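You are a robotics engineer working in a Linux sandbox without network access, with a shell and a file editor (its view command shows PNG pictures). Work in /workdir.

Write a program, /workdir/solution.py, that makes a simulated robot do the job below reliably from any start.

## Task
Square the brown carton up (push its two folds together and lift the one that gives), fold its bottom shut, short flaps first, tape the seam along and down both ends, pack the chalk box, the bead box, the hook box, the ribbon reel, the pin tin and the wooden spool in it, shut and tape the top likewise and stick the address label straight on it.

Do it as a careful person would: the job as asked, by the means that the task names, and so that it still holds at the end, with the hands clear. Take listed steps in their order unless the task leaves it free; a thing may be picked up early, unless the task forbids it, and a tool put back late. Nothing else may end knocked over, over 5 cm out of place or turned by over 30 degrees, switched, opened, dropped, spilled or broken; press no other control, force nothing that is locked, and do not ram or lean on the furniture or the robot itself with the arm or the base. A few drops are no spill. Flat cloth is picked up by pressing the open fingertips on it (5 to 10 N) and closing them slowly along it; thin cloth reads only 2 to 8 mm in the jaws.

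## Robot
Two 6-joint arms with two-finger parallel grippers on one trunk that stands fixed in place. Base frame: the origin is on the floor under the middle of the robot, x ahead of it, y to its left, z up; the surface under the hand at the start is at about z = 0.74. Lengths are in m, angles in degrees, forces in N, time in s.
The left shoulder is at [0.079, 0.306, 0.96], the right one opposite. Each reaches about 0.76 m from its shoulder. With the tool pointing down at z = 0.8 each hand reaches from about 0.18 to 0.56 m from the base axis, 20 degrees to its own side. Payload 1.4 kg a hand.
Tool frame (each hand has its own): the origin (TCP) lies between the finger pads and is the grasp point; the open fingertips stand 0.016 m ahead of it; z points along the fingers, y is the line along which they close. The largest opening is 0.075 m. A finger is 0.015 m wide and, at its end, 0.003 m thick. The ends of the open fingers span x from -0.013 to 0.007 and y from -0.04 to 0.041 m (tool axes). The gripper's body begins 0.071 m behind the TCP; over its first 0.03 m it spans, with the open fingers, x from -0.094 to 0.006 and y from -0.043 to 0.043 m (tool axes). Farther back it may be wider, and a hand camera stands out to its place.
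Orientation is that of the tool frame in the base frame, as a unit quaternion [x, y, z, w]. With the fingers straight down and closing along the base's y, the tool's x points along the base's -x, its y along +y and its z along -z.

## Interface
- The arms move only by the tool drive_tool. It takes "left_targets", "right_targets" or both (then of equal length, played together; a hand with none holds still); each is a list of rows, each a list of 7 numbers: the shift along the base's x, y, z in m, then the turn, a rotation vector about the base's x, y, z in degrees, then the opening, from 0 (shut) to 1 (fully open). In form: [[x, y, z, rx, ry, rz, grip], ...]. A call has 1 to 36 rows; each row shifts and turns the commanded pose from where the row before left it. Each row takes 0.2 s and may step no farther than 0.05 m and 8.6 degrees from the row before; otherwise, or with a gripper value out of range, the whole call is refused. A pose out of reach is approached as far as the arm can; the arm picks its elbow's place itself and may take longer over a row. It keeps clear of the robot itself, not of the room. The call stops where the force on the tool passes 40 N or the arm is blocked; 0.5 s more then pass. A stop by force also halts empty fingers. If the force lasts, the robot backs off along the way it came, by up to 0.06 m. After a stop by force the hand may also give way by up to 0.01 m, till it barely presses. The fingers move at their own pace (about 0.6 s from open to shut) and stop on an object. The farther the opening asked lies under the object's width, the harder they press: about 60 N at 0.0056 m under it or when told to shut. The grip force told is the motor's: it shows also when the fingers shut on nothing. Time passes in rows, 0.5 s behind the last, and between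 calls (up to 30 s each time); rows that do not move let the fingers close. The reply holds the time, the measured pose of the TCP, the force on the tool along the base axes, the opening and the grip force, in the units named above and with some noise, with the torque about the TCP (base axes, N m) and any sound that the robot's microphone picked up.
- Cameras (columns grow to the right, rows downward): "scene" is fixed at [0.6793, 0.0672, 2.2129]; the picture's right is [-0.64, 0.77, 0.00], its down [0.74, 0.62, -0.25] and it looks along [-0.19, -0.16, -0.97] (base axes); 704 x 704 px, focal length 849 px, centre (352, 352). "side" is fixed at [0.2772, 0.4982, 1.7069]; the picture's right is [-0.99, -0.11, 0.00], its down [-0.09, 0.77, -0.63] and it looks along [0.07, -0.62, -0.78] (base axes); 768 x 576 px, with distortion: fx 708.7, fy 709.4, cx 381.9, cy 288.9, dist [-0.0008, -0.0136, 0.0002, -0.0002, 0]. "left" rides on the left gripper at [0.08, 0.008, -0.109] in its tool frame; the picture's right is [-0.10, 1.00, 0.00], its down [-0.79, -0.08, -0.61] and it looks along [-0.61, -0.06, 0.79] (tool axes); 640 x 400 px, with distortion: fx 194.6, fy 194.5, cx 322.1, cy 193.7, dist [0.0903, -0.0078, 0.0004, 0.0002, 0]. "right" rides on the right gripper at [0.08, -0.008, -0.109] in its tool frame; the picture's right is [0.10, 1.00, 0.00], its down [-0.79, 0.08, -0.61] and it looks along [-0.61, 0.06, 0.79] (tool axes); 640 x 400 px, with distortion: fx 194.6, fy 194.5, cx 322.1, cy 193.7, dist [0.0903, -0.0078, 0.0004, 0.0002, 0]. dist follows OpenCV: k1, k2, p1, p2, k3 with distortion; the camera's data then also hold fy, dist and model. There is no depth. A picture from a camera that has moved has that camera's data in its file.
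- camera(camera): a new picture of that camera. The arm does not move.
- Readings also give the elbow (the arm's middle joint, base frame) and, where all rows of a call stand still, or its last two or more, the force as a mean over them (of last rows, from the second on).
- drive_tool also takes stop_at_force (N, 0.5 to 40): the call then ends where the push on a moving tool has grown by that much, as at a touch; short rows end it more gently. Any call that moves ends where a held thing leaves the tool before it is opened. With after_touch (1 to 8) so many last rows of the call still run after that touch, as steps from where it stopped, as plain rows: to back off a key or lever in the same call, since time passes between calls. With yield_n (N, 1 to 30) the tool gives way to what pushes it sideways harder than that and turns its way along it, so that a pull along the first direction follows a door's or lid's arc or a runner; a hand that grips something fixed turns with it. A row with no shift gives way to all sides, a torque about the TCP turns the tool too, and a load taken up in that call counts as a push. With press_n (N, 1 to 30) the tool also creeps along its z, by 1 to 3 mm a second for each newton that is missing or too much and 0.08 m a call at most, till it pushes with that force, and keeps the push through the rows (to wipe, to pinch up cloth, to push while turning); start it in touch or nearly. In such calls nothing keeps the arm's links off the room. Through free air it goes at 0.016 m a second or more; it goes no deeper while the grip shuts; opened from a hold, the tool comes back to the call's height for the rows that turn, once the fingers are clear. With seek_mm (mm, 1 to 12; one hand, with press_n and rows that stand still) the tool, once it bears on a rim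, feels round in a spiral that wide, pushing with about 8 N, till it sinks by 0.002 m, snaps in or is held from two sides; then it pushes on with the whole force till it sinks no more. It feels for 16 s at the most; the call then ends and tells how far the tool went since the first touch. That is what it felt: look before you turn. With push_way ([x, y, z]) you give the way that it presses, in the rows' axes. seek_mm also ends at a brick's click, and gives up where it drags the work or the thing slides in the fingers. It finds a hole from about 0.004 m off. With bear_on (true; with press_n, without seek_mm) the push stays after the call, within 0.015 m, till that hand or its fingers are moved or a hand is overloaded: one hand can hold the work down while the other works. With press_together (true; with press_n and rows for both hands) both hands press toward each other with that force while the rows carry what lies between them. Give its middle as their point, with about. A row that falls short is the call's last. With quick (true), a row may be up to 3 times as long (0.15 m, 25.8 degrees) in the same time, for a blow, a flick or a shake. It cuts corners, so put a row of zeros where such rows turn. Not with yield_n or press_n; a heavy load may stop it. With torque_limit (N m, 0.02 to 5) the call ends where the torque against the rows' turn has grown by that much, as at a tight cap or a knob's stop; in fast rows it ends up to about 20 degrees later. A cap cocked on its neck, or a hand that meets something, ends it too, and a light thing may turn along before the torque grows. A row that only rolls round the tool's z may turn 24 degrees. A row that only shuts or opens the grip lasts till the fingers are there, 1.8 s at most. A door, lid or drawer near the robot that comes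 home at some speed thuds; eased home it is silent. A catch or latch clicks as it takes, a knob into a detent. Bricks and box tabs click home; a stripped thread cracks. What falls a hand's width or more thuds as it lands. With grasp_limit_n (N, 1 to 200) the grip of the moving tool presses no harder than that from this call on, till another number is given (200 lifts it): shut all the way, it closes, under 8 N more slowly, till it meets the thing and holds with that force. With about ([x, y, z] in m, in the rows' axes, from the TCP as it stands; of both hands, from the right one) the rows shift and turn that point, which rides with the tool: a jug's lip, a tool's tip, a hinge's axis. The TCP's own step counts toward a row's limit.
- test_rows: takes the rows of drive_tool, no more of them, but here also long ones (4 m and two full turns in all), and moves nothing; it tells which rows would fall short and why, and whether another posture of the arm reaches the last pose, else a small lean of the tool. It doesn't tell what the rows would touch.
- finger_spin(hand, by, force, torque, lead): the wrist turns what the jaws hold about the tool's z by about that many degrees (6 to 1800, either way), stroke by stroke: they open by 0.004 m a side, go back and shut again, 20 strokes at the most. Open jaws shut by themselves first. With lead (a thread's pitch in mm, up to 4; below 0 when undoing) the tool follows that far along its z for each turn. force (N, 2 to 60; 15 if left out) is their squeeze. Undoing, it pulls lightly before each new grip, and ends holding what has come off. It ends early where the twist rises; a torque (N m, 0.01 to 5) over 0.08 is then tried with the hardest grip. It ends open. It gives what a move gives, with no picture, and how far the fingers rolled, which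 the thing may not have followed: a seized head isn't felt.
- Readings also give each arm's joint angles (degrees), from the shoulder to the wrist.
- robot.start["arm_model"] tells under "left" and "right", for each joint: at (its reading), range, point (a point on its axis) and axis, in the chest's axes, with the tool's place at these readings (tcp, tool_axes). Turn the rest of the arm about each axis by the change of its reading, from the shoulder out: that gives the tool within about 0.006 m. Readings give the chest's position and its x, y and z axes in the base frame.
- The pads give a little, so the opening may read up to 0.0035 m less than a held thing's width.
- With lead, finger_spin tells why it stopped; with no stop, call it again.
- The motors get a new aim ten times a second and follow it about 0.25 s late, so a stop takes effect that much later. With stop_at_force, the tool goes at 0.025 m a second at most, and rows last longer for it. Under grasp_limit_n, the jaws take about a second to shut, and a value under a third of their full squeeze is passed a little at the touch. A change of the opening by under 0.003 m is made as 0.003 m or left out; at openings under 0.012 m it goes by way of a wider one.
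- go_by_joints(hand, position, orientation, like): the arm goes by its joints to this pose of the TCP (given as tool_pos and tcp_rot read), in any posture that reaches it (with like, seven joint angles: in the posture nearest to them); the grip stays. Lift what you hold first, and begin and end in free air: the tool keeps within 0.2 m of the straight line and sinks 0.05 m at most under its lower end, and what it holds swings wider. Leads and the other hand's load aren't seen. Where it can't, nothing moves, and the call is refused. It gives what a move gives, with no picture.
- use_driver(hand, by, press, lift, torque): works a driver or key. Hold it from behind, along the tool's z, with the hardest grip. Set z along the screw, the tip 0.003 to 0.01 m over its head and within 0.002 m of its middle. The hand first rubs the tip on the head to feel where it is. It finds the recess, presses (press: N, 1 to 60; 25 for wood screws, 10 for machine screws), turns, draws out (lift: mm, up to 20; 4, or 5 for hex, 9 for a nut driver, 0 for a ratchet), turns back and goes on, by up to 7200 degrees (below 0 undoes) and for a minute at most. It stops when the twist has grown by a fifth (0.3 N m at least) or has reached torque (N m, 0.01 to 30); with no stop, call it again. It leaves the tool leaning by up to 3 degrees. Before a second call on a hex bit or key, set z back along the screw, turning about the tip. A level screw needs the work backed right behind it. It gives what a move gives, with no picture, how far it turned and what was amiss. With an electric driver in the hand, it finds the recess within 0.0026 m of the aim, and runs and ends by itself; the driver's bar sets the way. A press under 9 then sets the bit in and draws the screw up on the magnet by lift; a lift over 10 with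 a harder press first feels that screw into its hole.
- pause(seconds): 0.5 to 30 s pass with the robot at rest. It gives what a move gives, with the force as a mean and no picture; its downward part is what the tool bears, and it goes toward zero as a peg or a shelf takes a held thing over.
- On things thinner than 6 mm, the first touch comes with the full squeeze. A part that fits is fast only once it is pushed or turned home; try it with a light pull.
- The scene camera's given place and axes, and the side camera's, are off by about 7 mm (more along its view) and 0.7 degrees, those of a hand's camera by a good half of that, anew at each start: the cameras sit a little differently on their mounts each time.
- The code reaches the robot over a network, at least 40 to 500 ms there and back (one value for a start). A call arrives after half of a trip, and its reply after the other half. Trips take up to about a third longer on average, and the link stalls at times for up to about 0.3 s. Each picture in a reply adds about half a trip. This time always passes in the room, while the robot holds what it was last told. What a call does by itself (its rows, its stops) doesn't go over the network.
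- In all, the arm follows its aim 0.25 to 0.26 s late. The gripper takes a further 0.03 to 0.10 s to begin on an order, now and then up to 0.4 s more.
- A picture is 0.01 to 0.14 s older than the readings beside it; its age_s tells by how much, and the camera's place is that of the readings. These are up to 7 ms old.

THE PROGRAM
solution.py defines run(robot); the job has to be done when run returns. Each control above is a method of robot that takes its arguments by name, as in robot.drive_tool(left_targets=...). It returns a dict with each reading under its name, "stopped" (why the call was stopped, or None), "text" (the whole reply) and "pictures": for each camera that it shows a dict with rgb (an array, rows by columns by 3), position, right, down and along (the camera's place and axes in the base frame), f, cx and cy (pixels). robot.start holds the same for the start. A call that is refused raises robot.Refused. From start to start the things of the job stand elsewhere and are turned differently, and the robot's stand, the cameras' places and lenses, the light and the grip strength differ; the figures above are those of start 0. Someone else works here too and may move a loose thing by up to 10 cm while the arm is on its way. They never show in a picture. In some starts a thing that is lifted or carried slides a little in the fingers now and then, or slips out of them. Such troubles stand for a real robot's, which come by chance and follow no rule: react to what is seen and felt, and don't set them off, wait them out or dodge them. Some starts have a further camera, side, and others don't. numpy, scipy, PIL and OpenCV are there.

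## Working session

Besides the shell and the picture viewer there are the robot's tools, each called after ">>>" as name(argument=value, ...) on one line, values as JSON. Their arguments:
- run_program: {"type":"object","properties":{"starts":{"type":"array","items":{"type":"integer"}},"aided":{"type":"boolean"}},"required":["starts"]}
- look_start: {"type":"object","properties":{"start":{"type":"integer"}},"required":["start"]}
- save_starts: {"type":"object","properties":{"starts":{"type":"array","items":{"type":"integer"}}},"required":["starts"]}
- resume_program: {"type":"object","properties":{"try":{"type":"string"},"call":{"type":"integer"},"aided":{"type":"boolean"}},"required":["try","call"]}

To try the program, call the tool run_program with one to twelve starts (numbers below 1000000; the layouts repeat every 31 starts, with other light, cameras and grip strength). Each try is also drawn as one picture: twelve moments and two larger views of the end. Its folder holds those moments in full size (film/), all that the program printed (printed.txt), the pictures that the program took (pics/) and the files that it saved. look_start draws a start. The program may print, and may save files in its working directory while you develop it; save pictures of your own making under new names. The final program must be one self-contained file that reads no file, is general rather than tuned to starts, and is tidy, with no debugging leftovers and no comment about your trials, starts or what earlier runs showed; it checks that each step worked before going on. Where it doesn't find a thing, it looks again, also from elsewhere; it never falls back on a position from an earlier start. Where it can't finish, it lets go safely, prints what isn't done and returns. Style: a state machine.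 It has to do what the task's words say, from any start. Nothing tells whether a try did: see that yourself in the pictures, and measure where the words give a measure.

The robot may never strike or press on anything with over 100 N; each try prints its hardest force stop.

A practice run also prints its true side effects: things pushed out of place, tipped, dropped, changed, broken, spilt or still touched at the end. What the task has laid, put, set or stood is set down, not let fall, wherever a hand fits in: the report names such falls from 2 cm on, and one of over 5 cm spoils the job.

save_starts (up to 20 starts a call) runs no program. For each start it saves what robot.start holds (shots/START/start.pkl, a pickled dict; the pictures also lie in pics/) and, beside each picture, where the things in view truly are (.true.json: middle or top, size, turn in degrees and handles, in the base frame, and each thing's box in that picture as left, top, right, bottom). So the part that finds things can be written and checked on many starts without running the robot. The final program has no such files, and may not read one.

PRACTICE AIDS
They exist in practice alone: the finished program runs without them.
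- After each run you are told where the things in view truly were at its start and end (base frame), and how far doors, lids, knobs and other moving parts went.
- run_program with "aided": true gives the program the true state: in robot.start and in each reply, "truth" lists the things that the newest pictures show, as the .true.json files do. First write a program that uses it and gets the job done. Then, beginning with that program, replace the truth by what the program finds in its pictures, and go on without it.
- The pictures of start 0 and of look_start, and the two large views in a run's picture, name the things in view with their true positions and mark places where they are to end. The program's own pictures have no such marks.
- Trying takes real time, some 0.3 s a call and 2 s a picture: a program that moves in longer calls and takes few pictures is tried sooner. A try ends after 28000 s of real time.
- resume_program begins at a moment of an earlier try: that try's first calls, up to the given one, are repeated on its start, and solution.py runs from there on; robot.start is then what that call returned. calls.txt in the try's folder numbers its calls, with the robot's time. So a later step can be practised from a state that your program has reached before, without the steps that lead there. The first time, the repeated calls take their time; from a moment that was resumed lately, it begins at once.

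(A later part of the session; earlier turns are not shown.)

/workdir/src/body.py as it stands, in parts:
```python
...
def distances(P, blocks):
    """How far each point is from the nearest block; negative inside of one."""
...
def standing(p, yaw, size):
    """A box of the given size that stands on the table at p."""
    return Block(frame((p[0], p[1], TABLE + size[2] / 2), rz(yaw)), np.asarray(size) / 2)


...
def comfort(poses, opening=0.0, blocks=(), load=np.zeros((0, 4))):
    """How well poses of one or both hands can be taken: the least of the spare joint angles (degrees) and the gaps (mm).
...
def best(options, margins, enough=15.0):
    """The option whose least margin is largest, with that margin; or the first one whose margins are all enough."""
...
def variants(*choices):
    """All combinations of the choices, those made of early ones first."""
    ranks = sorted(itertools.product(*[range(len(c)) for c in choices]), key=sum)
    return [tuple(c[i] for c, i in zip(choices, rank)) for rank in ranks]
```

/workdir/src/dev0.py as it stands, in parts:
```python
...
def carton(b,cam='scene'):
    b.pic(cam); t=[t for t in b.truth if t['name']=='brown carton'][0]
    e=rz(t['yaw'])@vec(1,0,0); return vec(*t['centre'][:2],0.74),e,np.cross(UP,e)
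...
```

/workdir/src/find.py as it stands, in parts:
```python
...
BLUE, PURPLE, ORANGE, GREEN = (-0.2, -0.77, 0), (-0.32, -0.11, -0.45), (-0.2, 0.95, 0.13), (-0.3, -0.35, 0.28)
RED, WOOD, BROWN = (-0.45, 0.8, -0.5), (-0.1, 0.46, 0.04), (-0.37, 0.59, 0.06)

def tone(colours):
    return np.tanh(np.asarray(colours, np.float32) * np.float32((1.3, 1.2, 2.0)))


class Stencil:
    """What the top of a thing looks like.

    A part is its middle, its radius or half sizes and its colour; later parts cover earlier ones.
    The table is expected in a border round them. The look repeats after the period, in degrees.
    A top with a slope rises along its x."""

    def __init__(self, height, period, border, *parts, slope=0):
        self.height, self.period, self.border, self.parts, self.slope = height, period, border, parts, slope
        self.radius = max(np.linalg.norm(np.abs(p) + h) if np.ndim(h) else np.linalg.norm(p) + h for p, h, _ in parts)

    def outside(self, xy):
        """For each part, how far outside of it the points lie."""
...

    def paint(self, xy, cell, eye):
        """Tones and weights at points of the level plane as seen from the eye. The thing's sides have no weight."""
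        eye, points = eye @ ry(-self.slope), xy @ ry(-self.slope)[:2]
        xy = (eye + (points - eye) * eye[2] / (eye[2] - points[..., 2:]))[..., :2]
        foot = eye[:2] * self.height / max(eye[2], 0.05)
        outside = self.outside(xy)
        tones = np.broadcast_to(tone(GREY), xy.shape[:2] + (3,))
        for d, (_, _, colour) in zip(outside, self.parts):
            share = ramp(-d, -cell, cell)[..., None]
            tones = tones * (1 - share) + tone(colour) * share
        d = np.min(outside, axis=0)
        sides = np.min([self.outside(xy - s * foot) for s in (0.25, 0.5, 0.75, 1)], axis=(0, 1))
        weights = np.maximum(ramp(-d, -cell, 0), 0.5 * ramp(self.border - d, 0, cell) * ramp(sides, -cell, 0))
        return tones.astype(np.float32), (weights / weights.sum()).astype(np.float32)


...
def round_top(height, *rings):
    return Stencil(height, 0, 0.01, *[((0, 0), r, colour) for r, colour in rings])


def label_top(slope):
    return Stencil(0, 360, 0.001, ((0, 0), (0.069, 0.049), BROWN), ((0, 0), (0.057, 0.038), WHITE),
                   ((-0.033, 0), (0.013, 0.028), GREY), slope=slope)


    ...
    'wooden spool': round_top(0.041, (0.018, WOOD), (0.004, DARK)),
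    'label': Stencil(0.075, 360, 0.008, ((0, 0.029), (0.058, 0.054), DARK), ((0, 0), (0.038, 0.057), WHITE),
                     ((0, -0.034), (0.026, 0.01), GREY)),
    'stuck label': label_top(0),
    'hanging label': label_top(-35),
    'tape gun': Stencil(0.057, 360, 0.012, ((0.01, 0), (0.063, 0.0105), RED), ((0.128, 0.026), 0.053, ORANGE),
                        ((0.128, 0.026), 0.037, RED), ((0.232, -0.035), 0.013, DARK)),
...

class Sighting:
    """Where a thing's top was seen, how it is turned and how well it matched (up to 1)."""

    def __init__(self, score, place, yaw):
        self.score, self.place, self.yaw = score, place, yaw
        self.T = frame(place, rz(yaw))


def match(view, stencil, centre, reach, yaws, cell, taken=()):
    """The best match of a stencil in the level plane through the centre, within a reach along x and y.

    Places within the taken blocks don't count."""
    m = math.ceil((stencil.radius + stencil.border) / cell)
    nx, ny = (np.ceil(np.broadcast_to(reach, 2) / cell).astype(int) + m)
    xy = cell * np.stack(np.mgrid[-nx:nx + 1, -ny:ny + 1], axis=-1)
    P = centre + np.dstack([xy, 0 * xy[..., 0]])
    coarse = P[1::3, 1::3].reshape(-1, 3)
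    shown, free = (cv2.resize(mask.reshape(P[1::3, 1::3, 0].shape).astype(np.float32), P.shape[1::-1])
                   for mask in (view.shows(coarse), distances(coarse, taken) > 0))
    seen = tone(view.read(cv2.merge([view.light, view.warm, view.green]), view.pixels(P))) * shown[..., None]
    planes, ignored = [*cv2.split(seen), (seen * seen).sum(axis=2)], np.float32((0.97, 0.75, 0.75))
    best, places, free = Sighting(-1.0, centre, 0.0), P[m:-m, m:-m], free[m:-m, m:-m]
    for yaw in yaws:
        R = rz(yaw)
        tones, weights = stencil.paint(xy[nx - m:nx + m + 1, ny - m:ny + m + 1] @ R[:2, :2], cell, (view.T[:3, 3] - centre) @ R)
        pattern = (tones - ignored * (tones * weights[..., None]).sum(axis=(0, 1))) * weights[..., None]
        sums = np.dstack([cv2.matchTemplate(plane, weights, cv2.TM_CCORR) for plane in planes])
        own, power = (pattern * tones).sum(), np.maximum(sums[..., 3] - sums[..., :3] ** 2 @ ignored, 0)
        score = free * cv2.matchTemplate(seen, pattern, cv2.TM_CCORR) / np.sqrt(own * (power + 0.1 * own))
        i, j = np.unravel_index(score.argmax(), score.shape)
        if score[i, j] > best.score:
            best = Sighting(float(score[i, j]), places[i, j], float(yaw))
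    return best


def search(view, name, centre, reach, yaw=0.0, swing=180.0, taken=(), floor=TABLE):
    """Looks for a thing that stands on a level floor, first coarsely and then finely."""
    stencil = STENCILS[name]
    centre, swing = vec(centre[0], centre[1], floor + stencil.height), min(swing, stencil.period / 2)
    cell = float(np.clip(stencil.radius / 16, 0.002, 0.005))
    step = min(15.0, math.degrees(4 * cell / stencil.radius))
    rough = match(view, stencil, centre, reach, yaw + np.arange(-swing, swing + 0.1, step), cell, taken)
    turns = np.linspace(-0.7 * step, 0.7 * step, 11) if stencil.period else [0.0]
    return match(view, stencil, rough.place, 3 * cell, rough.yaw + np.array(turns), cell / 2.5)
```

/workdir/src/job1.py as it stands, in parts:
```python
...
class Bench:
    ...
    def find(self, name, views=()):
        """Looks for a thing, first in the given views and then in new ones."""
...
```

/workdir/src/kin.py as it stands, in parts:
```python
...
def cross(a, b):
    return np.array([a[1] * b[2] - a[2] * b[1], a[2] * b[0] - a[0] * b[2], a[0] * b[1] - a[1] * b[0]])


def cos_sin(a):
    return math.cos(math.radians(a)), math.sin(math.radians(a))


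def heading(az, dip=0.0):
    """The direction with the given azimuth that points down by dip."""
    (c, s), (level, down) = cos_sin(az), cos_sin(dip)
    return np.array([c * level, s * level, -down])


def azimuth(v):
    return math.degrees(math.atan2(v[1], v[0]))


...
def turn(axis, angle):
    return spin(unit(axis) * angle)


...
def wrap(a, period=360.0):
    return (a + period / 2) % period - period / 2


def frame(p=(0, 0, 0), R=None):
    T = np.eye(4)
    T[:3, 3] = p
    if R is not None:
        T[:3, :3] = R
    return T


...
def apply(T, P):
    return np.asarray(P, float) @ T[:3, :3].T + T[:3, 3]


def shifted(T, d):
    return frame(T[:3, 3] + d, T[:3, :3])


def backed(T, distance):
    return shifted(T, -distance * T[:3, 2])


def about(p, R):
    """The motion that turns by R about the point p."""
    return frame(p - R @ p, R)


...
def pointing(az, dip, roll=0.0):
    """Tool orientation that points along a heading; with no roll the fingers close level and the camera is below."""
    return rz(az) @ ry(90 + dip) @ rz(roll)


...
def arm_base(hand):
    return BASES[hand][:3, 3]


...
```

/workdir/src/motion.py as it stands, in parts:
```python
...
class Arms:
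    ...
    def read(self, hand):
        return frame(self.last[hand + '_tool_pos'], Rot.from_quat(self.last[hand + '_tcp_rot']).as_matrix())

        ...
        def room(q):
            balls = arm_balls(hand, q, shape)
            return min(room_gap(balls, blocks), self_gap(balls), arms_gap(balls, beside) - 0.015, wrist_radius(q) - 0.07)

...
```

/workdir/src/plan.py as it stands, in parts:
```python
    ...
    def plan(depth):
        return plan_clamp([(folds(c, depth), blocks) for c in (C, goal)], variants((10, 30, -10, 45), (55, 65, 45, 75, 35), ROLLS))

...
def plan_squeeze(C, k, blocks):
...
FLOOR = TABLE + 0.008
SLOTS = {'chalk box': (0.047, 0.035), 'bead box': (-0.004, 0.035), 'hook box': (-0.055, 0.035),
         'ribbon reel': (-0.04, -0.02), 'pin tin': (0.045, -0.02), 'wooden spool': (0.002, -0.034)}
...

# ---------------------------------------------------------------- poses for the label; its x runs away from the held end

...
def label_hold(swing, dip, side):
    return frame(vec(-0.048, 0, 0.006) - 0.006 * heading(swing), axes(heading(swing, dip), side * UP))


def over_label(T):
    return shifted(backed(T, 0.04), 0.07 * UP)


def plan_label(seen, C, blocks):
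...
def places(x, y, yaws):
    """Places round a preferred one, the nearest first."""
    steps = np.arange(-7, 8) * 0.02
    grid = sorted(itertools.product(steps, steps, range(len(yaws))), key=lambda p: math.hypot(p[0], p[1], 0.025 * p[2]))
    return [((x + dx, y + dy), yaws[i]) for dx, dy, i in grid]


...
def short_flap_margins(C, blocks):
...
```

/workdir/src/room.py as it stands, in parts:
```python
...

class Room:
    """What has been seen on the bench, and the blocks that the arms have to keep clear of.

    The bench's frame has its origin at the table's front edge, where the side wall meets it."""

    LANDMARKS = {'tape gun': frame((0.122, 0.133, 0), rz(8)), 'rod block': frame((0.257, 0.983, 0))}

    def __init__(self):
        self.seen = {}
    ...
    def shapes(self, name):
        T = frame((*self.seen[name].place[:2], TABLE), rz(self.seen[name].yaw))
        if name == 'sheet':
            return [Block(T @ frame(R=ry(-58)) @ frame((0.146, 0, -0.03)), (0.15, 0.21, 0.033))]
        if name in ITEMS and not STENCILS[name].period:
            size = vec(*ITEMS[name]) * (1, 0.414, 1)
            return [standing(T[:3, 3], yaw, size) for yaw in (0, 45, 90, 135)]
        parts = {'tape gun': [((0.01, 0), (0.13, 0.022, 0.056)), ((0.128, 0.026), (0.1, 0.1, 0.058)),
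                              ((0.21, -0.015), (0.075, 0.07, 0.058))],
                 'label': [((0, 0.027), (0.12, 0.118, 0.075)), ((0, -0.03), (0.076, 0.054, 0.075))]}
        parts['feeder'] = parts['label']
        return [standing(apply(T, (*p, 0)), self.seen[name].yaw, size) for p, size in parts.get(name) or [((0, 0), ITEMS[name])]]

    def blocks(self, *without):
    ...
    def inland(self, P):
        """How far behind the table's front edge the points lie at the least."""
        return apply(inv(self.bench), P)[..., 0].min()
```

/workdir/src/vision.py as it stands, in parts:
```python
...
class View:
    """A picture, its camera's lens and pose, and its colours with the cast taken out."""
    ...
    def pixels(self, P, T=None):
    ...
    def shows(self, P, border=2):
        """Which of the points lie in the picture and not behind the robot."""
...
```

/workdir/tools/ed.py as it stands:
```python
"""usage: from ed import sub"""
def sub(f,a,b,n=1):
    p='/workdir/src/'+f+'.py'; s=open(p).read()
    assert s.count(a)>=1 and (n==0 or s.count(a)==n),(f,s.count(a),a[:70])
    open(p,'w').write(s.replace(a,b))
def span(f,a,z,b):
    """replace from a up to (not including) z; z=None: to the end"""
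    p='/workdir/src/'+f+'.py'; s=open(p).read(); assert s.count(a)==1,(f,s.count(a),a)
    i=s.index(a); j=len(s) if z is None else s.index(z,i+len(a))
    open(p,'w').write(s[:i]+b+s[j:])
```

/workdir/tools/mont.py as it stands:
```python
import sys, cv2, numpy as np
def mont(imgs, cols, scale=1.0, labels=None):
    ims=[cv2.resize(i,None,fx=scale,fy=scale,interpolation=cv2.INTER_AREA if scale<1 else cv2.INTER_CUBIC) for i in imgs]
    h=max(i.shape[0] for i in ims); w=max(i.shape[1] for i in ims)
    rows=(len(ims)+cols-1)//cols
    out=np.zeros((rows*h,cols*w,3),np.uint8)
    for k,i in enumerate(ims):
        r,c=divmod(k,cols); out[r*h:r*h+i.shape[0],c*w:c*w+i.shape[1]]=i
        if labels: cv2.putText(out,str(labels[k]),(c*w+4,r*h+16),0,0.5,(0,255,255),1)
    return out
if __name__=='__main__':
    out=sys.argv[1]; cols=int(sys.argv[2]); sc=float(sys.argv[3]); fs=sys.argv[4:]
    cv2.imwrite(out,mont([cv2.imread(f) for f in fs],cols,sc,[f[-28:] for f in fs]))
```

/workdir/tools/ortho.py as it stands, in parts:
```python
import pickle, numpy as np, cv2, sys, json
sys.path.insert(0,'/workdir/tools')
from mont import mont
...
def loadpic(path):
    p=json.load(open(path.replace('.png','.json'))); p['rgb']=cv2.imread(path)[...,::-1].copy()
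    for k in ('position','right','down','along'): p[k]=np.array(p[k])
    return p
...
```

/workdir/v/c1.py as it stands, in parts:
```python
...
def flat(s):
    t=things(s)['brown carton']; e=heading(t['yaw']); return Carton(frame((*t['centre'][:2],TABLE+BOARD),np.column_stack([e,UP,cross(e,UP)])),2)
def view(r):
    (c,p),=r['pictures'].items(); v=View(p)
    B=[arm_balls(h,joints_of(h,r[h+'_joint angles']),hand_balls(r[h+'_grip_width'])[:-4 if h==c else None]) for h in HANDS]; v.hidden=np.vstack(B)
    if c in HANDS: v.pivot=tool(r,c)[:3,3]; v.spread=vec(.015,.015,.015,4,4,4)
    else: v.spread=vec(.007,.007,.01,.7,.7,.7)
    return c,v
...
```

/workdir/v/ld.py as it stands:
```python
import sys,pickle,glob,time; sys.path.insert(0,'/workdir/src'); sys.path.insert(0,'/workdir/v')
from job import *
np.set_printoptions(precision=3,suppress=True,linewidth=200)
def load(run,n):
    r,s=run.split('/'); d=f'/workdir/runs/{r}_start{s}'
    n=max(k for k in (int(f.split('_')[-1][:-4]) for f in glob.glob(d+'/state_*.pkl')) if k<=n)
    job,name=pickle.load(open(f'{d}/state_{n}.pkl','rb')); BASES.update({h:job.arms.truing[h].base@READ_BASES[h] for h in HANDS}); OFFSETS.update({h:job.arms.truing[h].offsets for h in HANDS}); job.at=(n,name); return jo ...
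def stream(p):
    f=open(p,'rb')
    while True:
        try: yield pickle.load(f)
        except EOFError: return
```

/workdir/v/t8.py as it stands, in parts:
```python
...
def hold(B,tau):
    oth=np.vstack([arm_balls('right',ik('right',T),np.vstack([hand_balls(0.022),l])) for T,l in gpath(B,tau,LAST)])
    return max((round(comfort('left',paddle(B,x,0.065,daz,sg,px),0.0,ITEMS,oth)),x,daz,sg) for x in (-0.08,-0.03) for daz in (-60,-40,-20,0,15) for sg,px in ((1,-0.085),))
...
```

View /workdir/v/a.png

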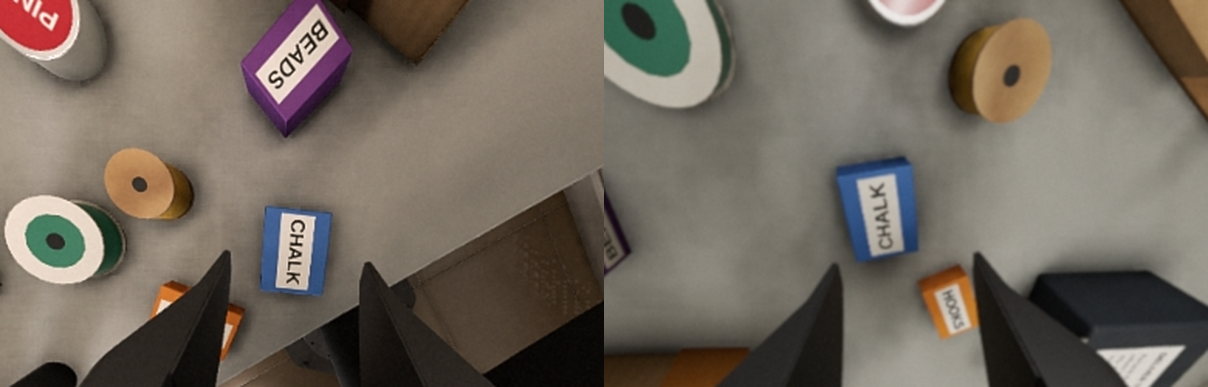

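```bash
cd /workdir; cat > /tmp/e3.py <<'X'
import sys; sys.path.insert(0,'/workdir/tools')
from ed import *
# ---- stencils
sub('find','RED, WOOD, BROWN = (-0.45, 0.8, -0.5), (-0.1, 0.46, 0.04), (-0.37, 0.59, 0.06)','RED, WOOD, BROWN, YELLOW = (-0.45, 0.8, -0.5), (-0.1, 0.46, 0.04), (-0.37, 0.59, 0.06), (-0.25, 1.0, 0.3)')
sub('find','def paint(self, xy, cell, eye):','def paint(self, xy, cell, eye, ground):')
sub('find','np.broadcast_to(tone(GREY),','np.broadcast_to(tone(ground),')
sub('find','The table is expected','The ground is expected')
span('find','def label_top(slope):',"    'label': Stencil",'''def plain_top(size, colour):
    return Stencil(size[2], 180, 0.01, ((0, 0), vec(*size[:2]) / 2, colour))


def rolling_top(size, ends, middle):
    half = vec(*size[:2]) / 2
    return Stencil(size[2] / 2, 180, 0.01, ((0, 0), half, ends), ((0, 0), half - (0.003, 0.001), middle))


ITEMS = {'chalk box': (0.056, 0.044, 0.024), 'bead box': (0.05, 0.036, 0.034), 'hook box': (0.058, 0.038, 0.02),
         'ribbon reel': (0.052, 0.052, 0.028), 'pin tin': (0.046, 0.046, 0.026), 'wooden spool': (0.036, 0.036, 0.041)}
BOXES = {'chalk box': BLUE, 'bead box': PURPLE, 'hook box': ORANGE}
ROUNDS = {'ribbon reel': (WHITE, GREEN), 'pin tin': (WHITE, WHITE), 'wooden spool': (WOOD, YELLOW)}

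# The ways in which a fallen item can lie. On a side or an end, its x runs along what was its height.
LIES = {'': (0, 1, 2), ' upside down': (0, 1, 2), ' on its side': (2, 0, 1), ' on its end': (2, 1, 0)}
SIZES = {name + lie: tuple(size[i] for i in order) for name, size in ITEMS.items() for lie, order in LIES.items()}
STENCILS = {
    **{name + lie: (plain_top if lie else box_top)(SIZES[name + lie], colour) for name, colour in BOXES.items() for lie in LIES},
    **{name + ' on its side': rolling_top(SIZES[name + ' on its side'], *colours) for name, colours in ROUNDS.items()},
    'ribbon reel': round_top(0.028, (0.026, WHITE), (0.0145, GREEN), (0.0045, DARK)),
    'ribbon reel upside down': round_top(0.028, (0.026, WHITE)),
    'pin tin': round_top(0.026, (0.023, WHITE), (0.0195, RED)),
    'pin tin upside down': round_top(0.026, (0.023, WHITE)),
    'wooden spool': round_top(0.041, (0.018, WOOD), (0.004, DARK)),
''')
sub('find','''    'stuck label': label_top(0),
    'hanging label': label_top(-35),
''','''    'stuck label': Stencil(0, 360, 0.012, ((0, 0), (0.057, 0.038), WHITE), ((-0.033, 0), (0.013, 0.028), GREY)),
''')
span('find','class Sighting:','def match','''class Sighting:
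    """Where the top of a thing was seen, how it is turned and how well it matched (up to 1). Its kind names the stencil."""

    def __init__(self, kind, place, yaw, score=1.0):
        self.kind, self.place, self.yaw, self.score = kind, place, yaw, score
        self.T = frame(place, rz(yaw))


''')
sub('find','def match(view, stencil, centre, reach, yaws, cell, taken=()):','def match(view, kind, centre, reach, yaws, cell, ground, taken=()):')
sub('find','    m = math.ceil(','    stencil = STENCILS[kind]\n    m = math.ceil(')
sub('find','Sighting(-1.0, centre, 0.0)','Sighting(kind, centre, 0.0, -1.0)')
sub('find','(view.T[:3, 3] - centre) @ R)','(view.T[:3, 3] - centre) @ R, ground)')
sub('find','Sighting(float(score[i, j]), places[i, j], float(yaw))','Sighting(kind, places[i, j], float(yaw), float(score[i, j]))')
span('find','def search(',None,'''def search(view, kind, centre, reach, yaw=0.0, swing=180.0, taken=(), floor=TABLE):
    """Looks for a thing that stands on the table or on a floor of card, first coarsely and then finely."""
    stencil, ground = STENCILS[kind], GREY if floor == TABLE else BROWN
    centre, swing = vec(centre[0], centre[1], floor + stencil.height), min(swing, stencil.period / 2)
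    cell = float(np.clip(stencil.radius / 16, 0.002, 0.005))
    step = min(15.0, math.degrees(4 * cell / stencil.radius))
    rough = match(view, kind, centre, reach, yaw + np.arange(-swing, swing + 0.1, step), cell, ground, taken)
    turns = np.linspace(-0.7 * step, 0.7 * step, 11) if stencil.period else [0.0]
    return match(view, kind, rough.place, 3 * cell, rough.yaw + np.array(turns), cell / 2.5, ground)


LABEL_HALF, LABEL_HELD = vec(0.057, 0.038), -0.042
LABEL_RIM = np.array([(x, s * 0.038, 0, s) for x in np.linspace(-0.03, 0.05, 9) for s in (1, -1)]
                     + [(0.057, y, 1, 0) for y in np.linspace(-0.033, 0.033, 14)])


def drooping(xy, poses):
    """Points of a label that is held by one end, for rows of its shift along and across, its turn and its droop."""
    along, across, turned, droop = poses.T[:, :, None]
    free = xy[:, 0] - LABEL_HELD
    share = np.minimum(free[:, None] * (np.arange(6) + 0.5) / 6 / (LABEL_HALF[0] - LABEL_HELD), 1)
    slope = np.radians(droop[..., None]) * (1 - (1 - share) ** 3)
    x, z, c, s = free * np.cos(slope).mean(axis=-1), -free * np.sin(slope).mean(axis=-1), np.cos(np.radians(turned)), np.sin(np.radians(turned))
    return np.stack([LABEL_HELD + along + c * x - s * xy[:, 1], across + s * x + c * xy[:, 1], z], axis=-1)


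def search_hanging(view, L):
    """How well the rim of a label shows that leaves the fingers in the frame L, and how it has shifted and turned in them."""
    pale = np.tanh(1.5 * (view.light - view.warm) + 0.3).astype(np.float32)
    shown, pose = view.shows(apply(L, drooping(LABEL_RIM, vec(0, 0, 0, 35)[None])[0])), vec(0, 0, 0, 35)
    for size, count, band in ((1.0, 4, 0.005), (0.5, 2, 0.0035), (0.2, 2, 0.0025)):
        poses = pose + size * vec(0.004, 0.004, 5, 8) * np.array(list(itertools.product(range(-count, count + 1), repeat=4)))
        inner, outer = (view.read(pale, view.pixels(apply(L, drooping(LABEL_RIM[:, :2] + d * LABEL_RIM[:, 2:], poses)))) for d in (-band, band))
        scores = (np.tanh(1.5 * (inner - outer)) * shown).mean(axis=1)
        pose = poses[scores.argmax()]
    return scores.max(), shifted(about(vec(LABEL_HELD, 0, 0), rz(pose[2])), vec(*pose[:2], 0))
''')
# ---- room
span('room',"        if name in ITEMS and not","        parts = {'tape gun'",'''        if name in ITEMS:
            return item_blocks(self.seen[name].kind, T[:3, 3], self.seen[name].yaw)
''')
sub('room','parts.get(name) or [((0, 0), ITEMS[name])]]','parts[name]]')
sub('room','class Room:','''def item_blocks(kind, place, yaw, raised=0.0):
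    size = vec(*SIZES[kind]) + raised * UP
    if STENCILS[kind].period:
        return [standing(place, yaw, size)]
    return [standing(place, a, size * (1, 0.414, 1)) for a in (0, 45, 90, 135)]


class Room:''')
# ---- plans
span('plan','SLOTS = {','# ---------------------------------------------------------------- poses for the label','''
# A slot is a place along and across the carton, from its middle, and a height over its floor.
SLOTS = {'chalk box': (0.047, 0.035, 0), 'bead box': (-0.004, 0.035, 0), 'hook box': (-0.055, 0.035, 0),
         'ribbon reel': (-0.04, -0.02, 0), 'pin tin': (0.045, -0.02, 0), 'wooden spool': (0.002, -0.034, 0)}
TIPPING = 77


def column(slot):
    """Whether a slot is in the left end of the carton (-1), its middle (0) or its right end (1)."""
    return round(slot[0] / 0.05)


def crosswise(slot):
    """How the jaws are turned against an item that goes into a slot."""
    return 0 if column(slot) else 90


def girth(kind, yaw):
    """How wide an item is between jaws that are turned by a yaw from its own."""
    return SIZES[kind][int(abs(wrap(yaw, 180)) < 45)]


def gape(kind, yaw):
    """How far the jaws open to take an item that they are turned against by a yaw."""
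    c, s = cos_sin(abs(wrap(yaw, 90)) if STENCILS[kind].period else 0)
    return (girth(kind, yaw) + 0.018 * s) / c + 0.018


def on_item(kind, place, yaw, lean, offset=0.0, tilt=0.0, middle=0.0):
    """The hand on an item on the table. It leans away from its camera's side, and its grip is off the middle the same way.

    It holds the item near its top, or at the height of its middle if that is given."""
    R, height = rz(yaw) @ rx(tilt) @ pointing(0, 90 + lean), SIZES[kind][2]
    if middle:
        return backed(frame(vec(*place[:2], TABLE + middle), R), 0.011)
    lowest = min((R @ (x, y, TIP[2]))[2] for x in (-0.008, 0.008) for y in (-0.032, 0.032))
    return frame(vec(*place[:2], TABLE + max(0.004 - lowest, min(height - 0.014, height / 2 + 0.007))) + offset * heading(yaw), R)


def in_slot(C, name, slot, flip, lean, offset, tilt):
    """The hand that sets an item on its near or far edge in a slot."""
    place = vec(*C.middle[:2], FLOOR) + slot @ np.array([C.e, C.g, UP])
    edge = place - math.copysign(girth(name, crosswise(slot)) / 2, tilt) * C.f
    return about(edge, turn(C.e, tilt)) @ shifted(on_item(name, place, C.yaw + flip, lean, offset), (place[2] - TABLE) * UP)


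def plan_slot(C, name, slot):
    walls, opening, boxy = C.blocks(), girth(name, crosswise(slot)) + 0.008, name in BOXES and column(slot)

    def margins(option):
        T = in_slot(C, name, *option)
        yield comfort({'right': T}, opening, walls) + 5
        yield comfort({'right': shifted(T, 0.19 * UP)}, opening, walls)

    flips = [180 * (column(slot) > 0)] if column(slot) else [0, 180]
    tilts = range(6, 30, 3) if slot[1] > 0.015 else range(6, -16, -3)
    return best(variants([slot], flips, range(0, 34, 2), (0, 0.005, 0.01) if boxy else [0], tilts), margins)


def slot_blocks(name, slot):
    return item_blocks(name, slot, crosswise(slot), slot[2])


def headroom(along):
    """How high an item may reach there without keeping a short flap from being creased."""
    return float(np.clip(0.092 - math.sqrt(max(FLAP ** 2 - (LENGTH / 2 - abs(along)) ** 2, 0)), 0.029, 0.085))


def free_slots(name, contents):
    """The slots that an item can go into, the best first. The contents are blocks round the middle of the carton."""
    packed = [block for blocks in contents.values() for block in blocks]
    reserved = [slot_blocks(n, SLOTS[n]) for n in ITEMS if n not in (name, *contents)]

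    def height(P, gap):
        return max([2 * b.half[2] for b in packed if distances(P, [b]).min() < gap], default=0.0)

    def footprint(slot):
        return np.vstack([apply(b.T, SHELL[SHELL[:, 2] == 0] * b.half * share) * (1, 1, 0) + (TABLE + 0.01) * UP
                          for b in slot_blocks(name, slot) for share in (0.5, 1)])

    if not height(footprint(SLOTS[name]), -0.0045):
        return [SLOTS[name]]
    slots = []
    for x, y in itertools.product(np.arange(-5, 6) * 0.01, np.arange(-5, 6) * 0.007):
        P, middle = footprint((x, y, 0)), vec(x, y, TABLE + 0.01)
        fingers = middle + np.outer((1, -1), (0, girth(name, crosswise((x, y))) / 2, 0))
        up = max(height(P, 0.002), height(fingers, 0.009))
        if up + ITEMS[name][2] <= headroom(np.abs(P[:, 0]).max()):
            cost = math.dist((x, y), SLOTS[name][:2]) + 0.03 * sum(distances(P, blocks).min() < 0 for blocks in reserved)
            slots.append((cost + 6 * up + 0.3 * (height(middle[None], -0.009) < up), (x, y, up)))
    return [slot for _, slot in sorted(slots)[:15]]


def grip_margins(hand, T, opening, blocks):
    return (comfort({hand: pose}, opening, blocks) for pose in (T, over_item(T)))


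def over_item(T):
    return shifted(backed(T, 0.03), 0.05 * UP)


def plan_grip(hand, seen, quarter, slant, blocks):
    """The best take of an item with a given hand and slant; quarter is that of the jaws on a box.

    A take is the hand, its yaw against the item's and its slant."""
    if STENCILS[seen.kind].period:
        yaws = quarter + vec(0, 180)
    else:
        yaws = azimuth(seen.place - arm_base(hand)) - seen.yaw + vec(*sorted(range(-105, 106, 15), key=abs))
    return best([(hand, yaw, slant) for yaw in yaws], lambda take: grip_margins(hand, taking(seen, take), gape(seen.kind, quarter), blocks))


def taking(seen, take):
    return on_item(seen.kind, seen.place, seen.yaw + take[1], *take[2])


def plan_take(seen, blocks):
    """The plainest take of an item by either hand."""
    def margins(take):
        hand, yaw, slant = take
        opening = gape(seen.kind, yaw)
        cost = 0.15 * abs(slant[2]) + 300 * (opening - gape(seen.kind, 0))
        yield 3000 * (OPEN + 0.006 - opening)
        for margin in grip_margins(hand, taking(seen, take), opening, blocks):
            yield min(margin, 12 + 0.1 * margin - cost)

    most = min(28, 750 * SIZES[seen.kind][2])
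    options = variants(HANDS, (0, 180, 90, -90), (0, 15, -15, 28, -28, 45), (0, -15, 15, -30, 30, -42, -50), (0, 0.5, -0.5, 1, -1))
    options = [(hand, quarter + askew, (lean, 0, share * most, 0)) for hand, quarter, askew, lean, share in options]
    for step in (7, 5, 3, 2):
        hand, yaw, (lean, _, tilt, _) = best(options, margins, 12)[1]
        options = [(hand, yaw + a, (lean + b, 0, np.clip(tilt + c, -most, most), 0)) for a, b, c in variants(*[(0, step, -step)] * 3)]
    return best(options, margins, 12)


def plan_tipping(seen, blocks):
    """A take of an item on its side or end from which the hand can swing over to lay it flat."""
    slants = [(lean, 0, 0, SIZES[seen.kind][2] / 2) for lean in (36, -42, 30)]
    return max((plan_grip(hand, seen, 0, slant, blocks) for hand in HANDS for slant in slants), key=lambda plan: plan[0])


def tipped_flat(name, seen, take):
    """What the take of a tipped item has become once it lies flat."""
    hand, _, (lean, *_) = take
    return hand, 90 * seen.kind.endswith('side'), (lean - math.copysign(TIPPING, lean), 0, 0, ITEMS[name][2] / 2 + 0.006)


def plan_put(kind, take, wanted, room, blocks):
    """Where the hand that has taken an item puts it, if possible so that it lies as wanted, and the hand's pose there."""
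    hand, yaw, (lean, offset, tilt, middle) = take
    quarter, slant = yaw - wrap(yaw, 90), (lean, offset, tilt / 2, middle)

    def margins(spot):
        yield 1000 * (min(distances(spot.place[None], blocks)[0], room.inland(spot.place) - 0.01) - STENCILS[kind].radius - 0.002)
        yield max(wanted(spot)[0] - 4, 2) if wanted else 20
        yield plan_grip(hand, spot, quarter, slant, blocks)[0]

    spots = places(0.37, 0.04, range(0, STENCILS[kind].period or 1, 20))
    margin, spot = best((Sighting(kind, vec(*p, TABLE + 0.01), turned) for p, turned in spots), margins, 12)
    return margin, (spot, taking(spot, plan_grip(hand, spot, quarter, slant, blocks)[1]))


def plan_packing(C, name, contents, blocks):
    """How an item goes into the carton, and a function that plans the right hand's take of it where it is seen."""
    slot = best(free_slots(name, contents) or [SLOTS[name]], lambda slot: [plan_slot(C, name, slot)[0]], 2)[1]
    way_in = plan_slot(C, name, slot)[1]
    return way_in, lambda seen: plan_grip('right', seen, crosswise(slot), (*way_in[2:4], 0, 0), blocks)


def packing_margins(C, blocks):
    for k in 'LR':
        yield plan_squeeze(C, k, blocks)[0] + 5
    yield plan_slot(C, 'pin tin', SLOTS['pin tin'])[0] + 6
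    yield from short_flap_margins(C, blocks)


''')
sub('plan','''def over_label(T):''','''def between_pads(hold):
    """The frame, in the tool's, in which the held end of the label lies flat between the pads."""
    return inv(about(vec(LABEL_HELD, 0, 0), turn(hold[:3, 0], math.degrees(math.asin(hold[2, 2])) * -np.sign(hold[2, 1]))).T[:0].T if False else hold)


def over_label(T):''')
span('plan','def between_pads','def over_label','''def between_pads(L, hold):
    """The frame in which the held end of the label lies flat between the pads; L is the level one."""
    return L @ about(vec(LABEL_HELD, 0, 0), turn(cross(UP, hold[:3, 2]), -math.degrees(math.asin(hold[2, 2]))))


''')
X
python3 /tmp/e3.py; cat > /tmp/t.py <<'X'
import sys; sys.path[:0]=['/workdir/v','/workdir/tools']
from ld import *
from ortho import loadpic
for run in ('094/0','094/4','094/7','093/16'):
    d='/workdir/runs/%s_start%s'%tuple(run.split('/')); P=[p for p in sorted(glob.glob(d+'/pics/*.png'),key=lambda p:int(p.split('/')[-1].split('_')[0])) if '/000_' not in p]
    for n,name,a,k,r,S,t in stream(d+'/finds.pkl'):
        if name!='hanging label': continue
        j=load(run,n); C=j.carton
        for s in j.room.seen: j.room.seen[s].kind=s
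        opt=plan_label(j.room.seen['label'],C,j.room.blocks('label'))[1]; hold=label_hold(*opt)
        v=View(loadpic(P[r[0]-1])); v.T,v.hidden,v.spread,v.pivot=r[1:]
        L=shifted(frame(a[0],rz(a[2])),0.029*UP+0.008*C.e); t0=time.time()
        sc,M=search_hanging(v,between_pads(L,hold)); print(run,P[r[0]-1][-9:],opt,'%.2f'%sc,M[:2,3],round(azimuth(M[:3,0]),1),'old %.2f %.1f'%(S.score,S.yaw-a[2]),'none: %.2f'%search_hanging(v,shifted(between_pads(L,hold),0.13*C.e))[0],round(time.time()-t0,1))
X
python3 /tmp/t.py; grep -h " stuck label" runs/094_start[047]/trace.txt | grep -v see@
```

```text
094/0 scene.png (12, 17, -1) 0.27 [-0.005  0.005] -4.0 old 0.65 -0.7 none: 0.34 0.2
094/0 right.png (12, 17, -1) 0.42 [0.011 0.012] -1.0 old 0.49 6.9 none: 0.45 0.2
094/4 scene.png (-36, 30, -1) 0.27 [-0.014 -0.001] -9.0 old 0.49 -12.4 none: 0.31 0.2
094/4 right.png (-36, 30, -1) 0.39 [-0.016  0.001] -3.5 old 0.55 8.8 none: 0.21 0.2
094/7 scene.png (0, 24, 1) 0.24 [-0.011  0.003] -2.0 old 0.70 -0.7 none: 0.31 0.2
094/7 right.png (0, 24, 1) 0.42 [-0.005 -0.001] 3.0 old 0.62 -0.7 none: 0.25 0.2
093/16 right.png (0, 17, 1) 0.00 [-0.017  0.006] 5.5 old 0.61 -0.7 none: 0.09 0.2
093/16 scene.png (0, 17, 1) 0.06 [ 0.018 -0.008] 7.0 old 0.44 10.7 none: 0.05 0.2
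    stuck label 0.8949 [-0.  0.  0.] 1.1854
    stuck label 0.8853 [ 0.0025 -0.0082  0.    ] -8.5638
    stuck label 0.8917 [ 0.0014 -0.0033  0.    ] -0.7103
```

```bash
cd /workdir; python3 - <<'X'
s=open('/tmp/t.py').read()
s=s.replace("        L=shifted","        v.hidden=v.hidden[v.hidden[:,3]!=0.045]\n        L=shifted").replace(",'093/16')",")").replace("for run in","ims=[]\nfor run in")
s+='''        im=np.ascontiguousarray(loadpic(P[r[0]-1])['rgb']); LL=between_pads(L,hold); import find
        uv=v.pixels(apply(LL,drooping(LABEL_RIM,find.LAST[None])[0])); c=uv.mean(0).astype(int); w=50 if 'scene' in P[r[0]-1] else 80; k=300/(2*w)
        im=cv2.resize(im[c[1]-w:c[1]+w,c[0]-w:c[0]+w],(300,300),interpolation=cv2.INTER_CUBIC)
        sh=v.shows(apply(LL,drooping(LABEL_RIM,find.LAST[None])[0]))
        for p,o in zip(uv,sh): cv2.circle(im,tuple(((p+0.5-c+w)*k).astype(int).tolist()),1,(0,255,0) if o else (255,0,0),-1)
        ims.append(im); print(find.LAST)
cv2.imwrite('/workdir/v/a.png',np.vstack([np.hstack(ims[0::2]),np.hstack(ims[1::2])])[...,::-1])
'''
open('/tmp/t.py','w').write(s)
X
sed -i 's/^    return scores.max(), shifted(about(vec(LABEL_HELD/    global LAST; LAST = pose\n&/' src/find.py; python3 /tmp/t.py
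```

```text
094/0 scene.png (12, 17, -1) 0.97 [0.003 0.009] 1.5 old 0.65 -0.7 none: 0.34 0.2
[-0.002  0.016 27.    10.2  ]
094/0 right.png (12, 17, -1) 0.87 [0.01  0.013] -0.5 old 0.49 6.9 none: 0.45 0.2
[-0.012  0.006  9.    67.   ]
094/4 scene.png (-36, 30, -1) 0.91 [-0.012  0.004] -1.0 old 0.49 -12.4 none: 0.31 0.2
[ 0.005  0.009 23.5   59.   ]
094/4 right.png (-36, 30, -1) 0.83 [-0.012  0.002] -3.0 old 0.55 8.8 none: 0.21 0.2
[ 0.012 -0.007 27.    59.   ]
094/7 scene.png (0, 24, 1) 0.95 [-0.007  0.004] 0.0 old 0.70 -0.7 none: 0.31 0.2
[ 0.004  0.01  11.    59.   ]
094/7 right.png (0, 24, 1) 0.83 [-0.006 -0.001] 0.0 old 0.62 -0.7 none: 0.25 0.2
[ 0.001  0.01  11.5   59.   ]
```

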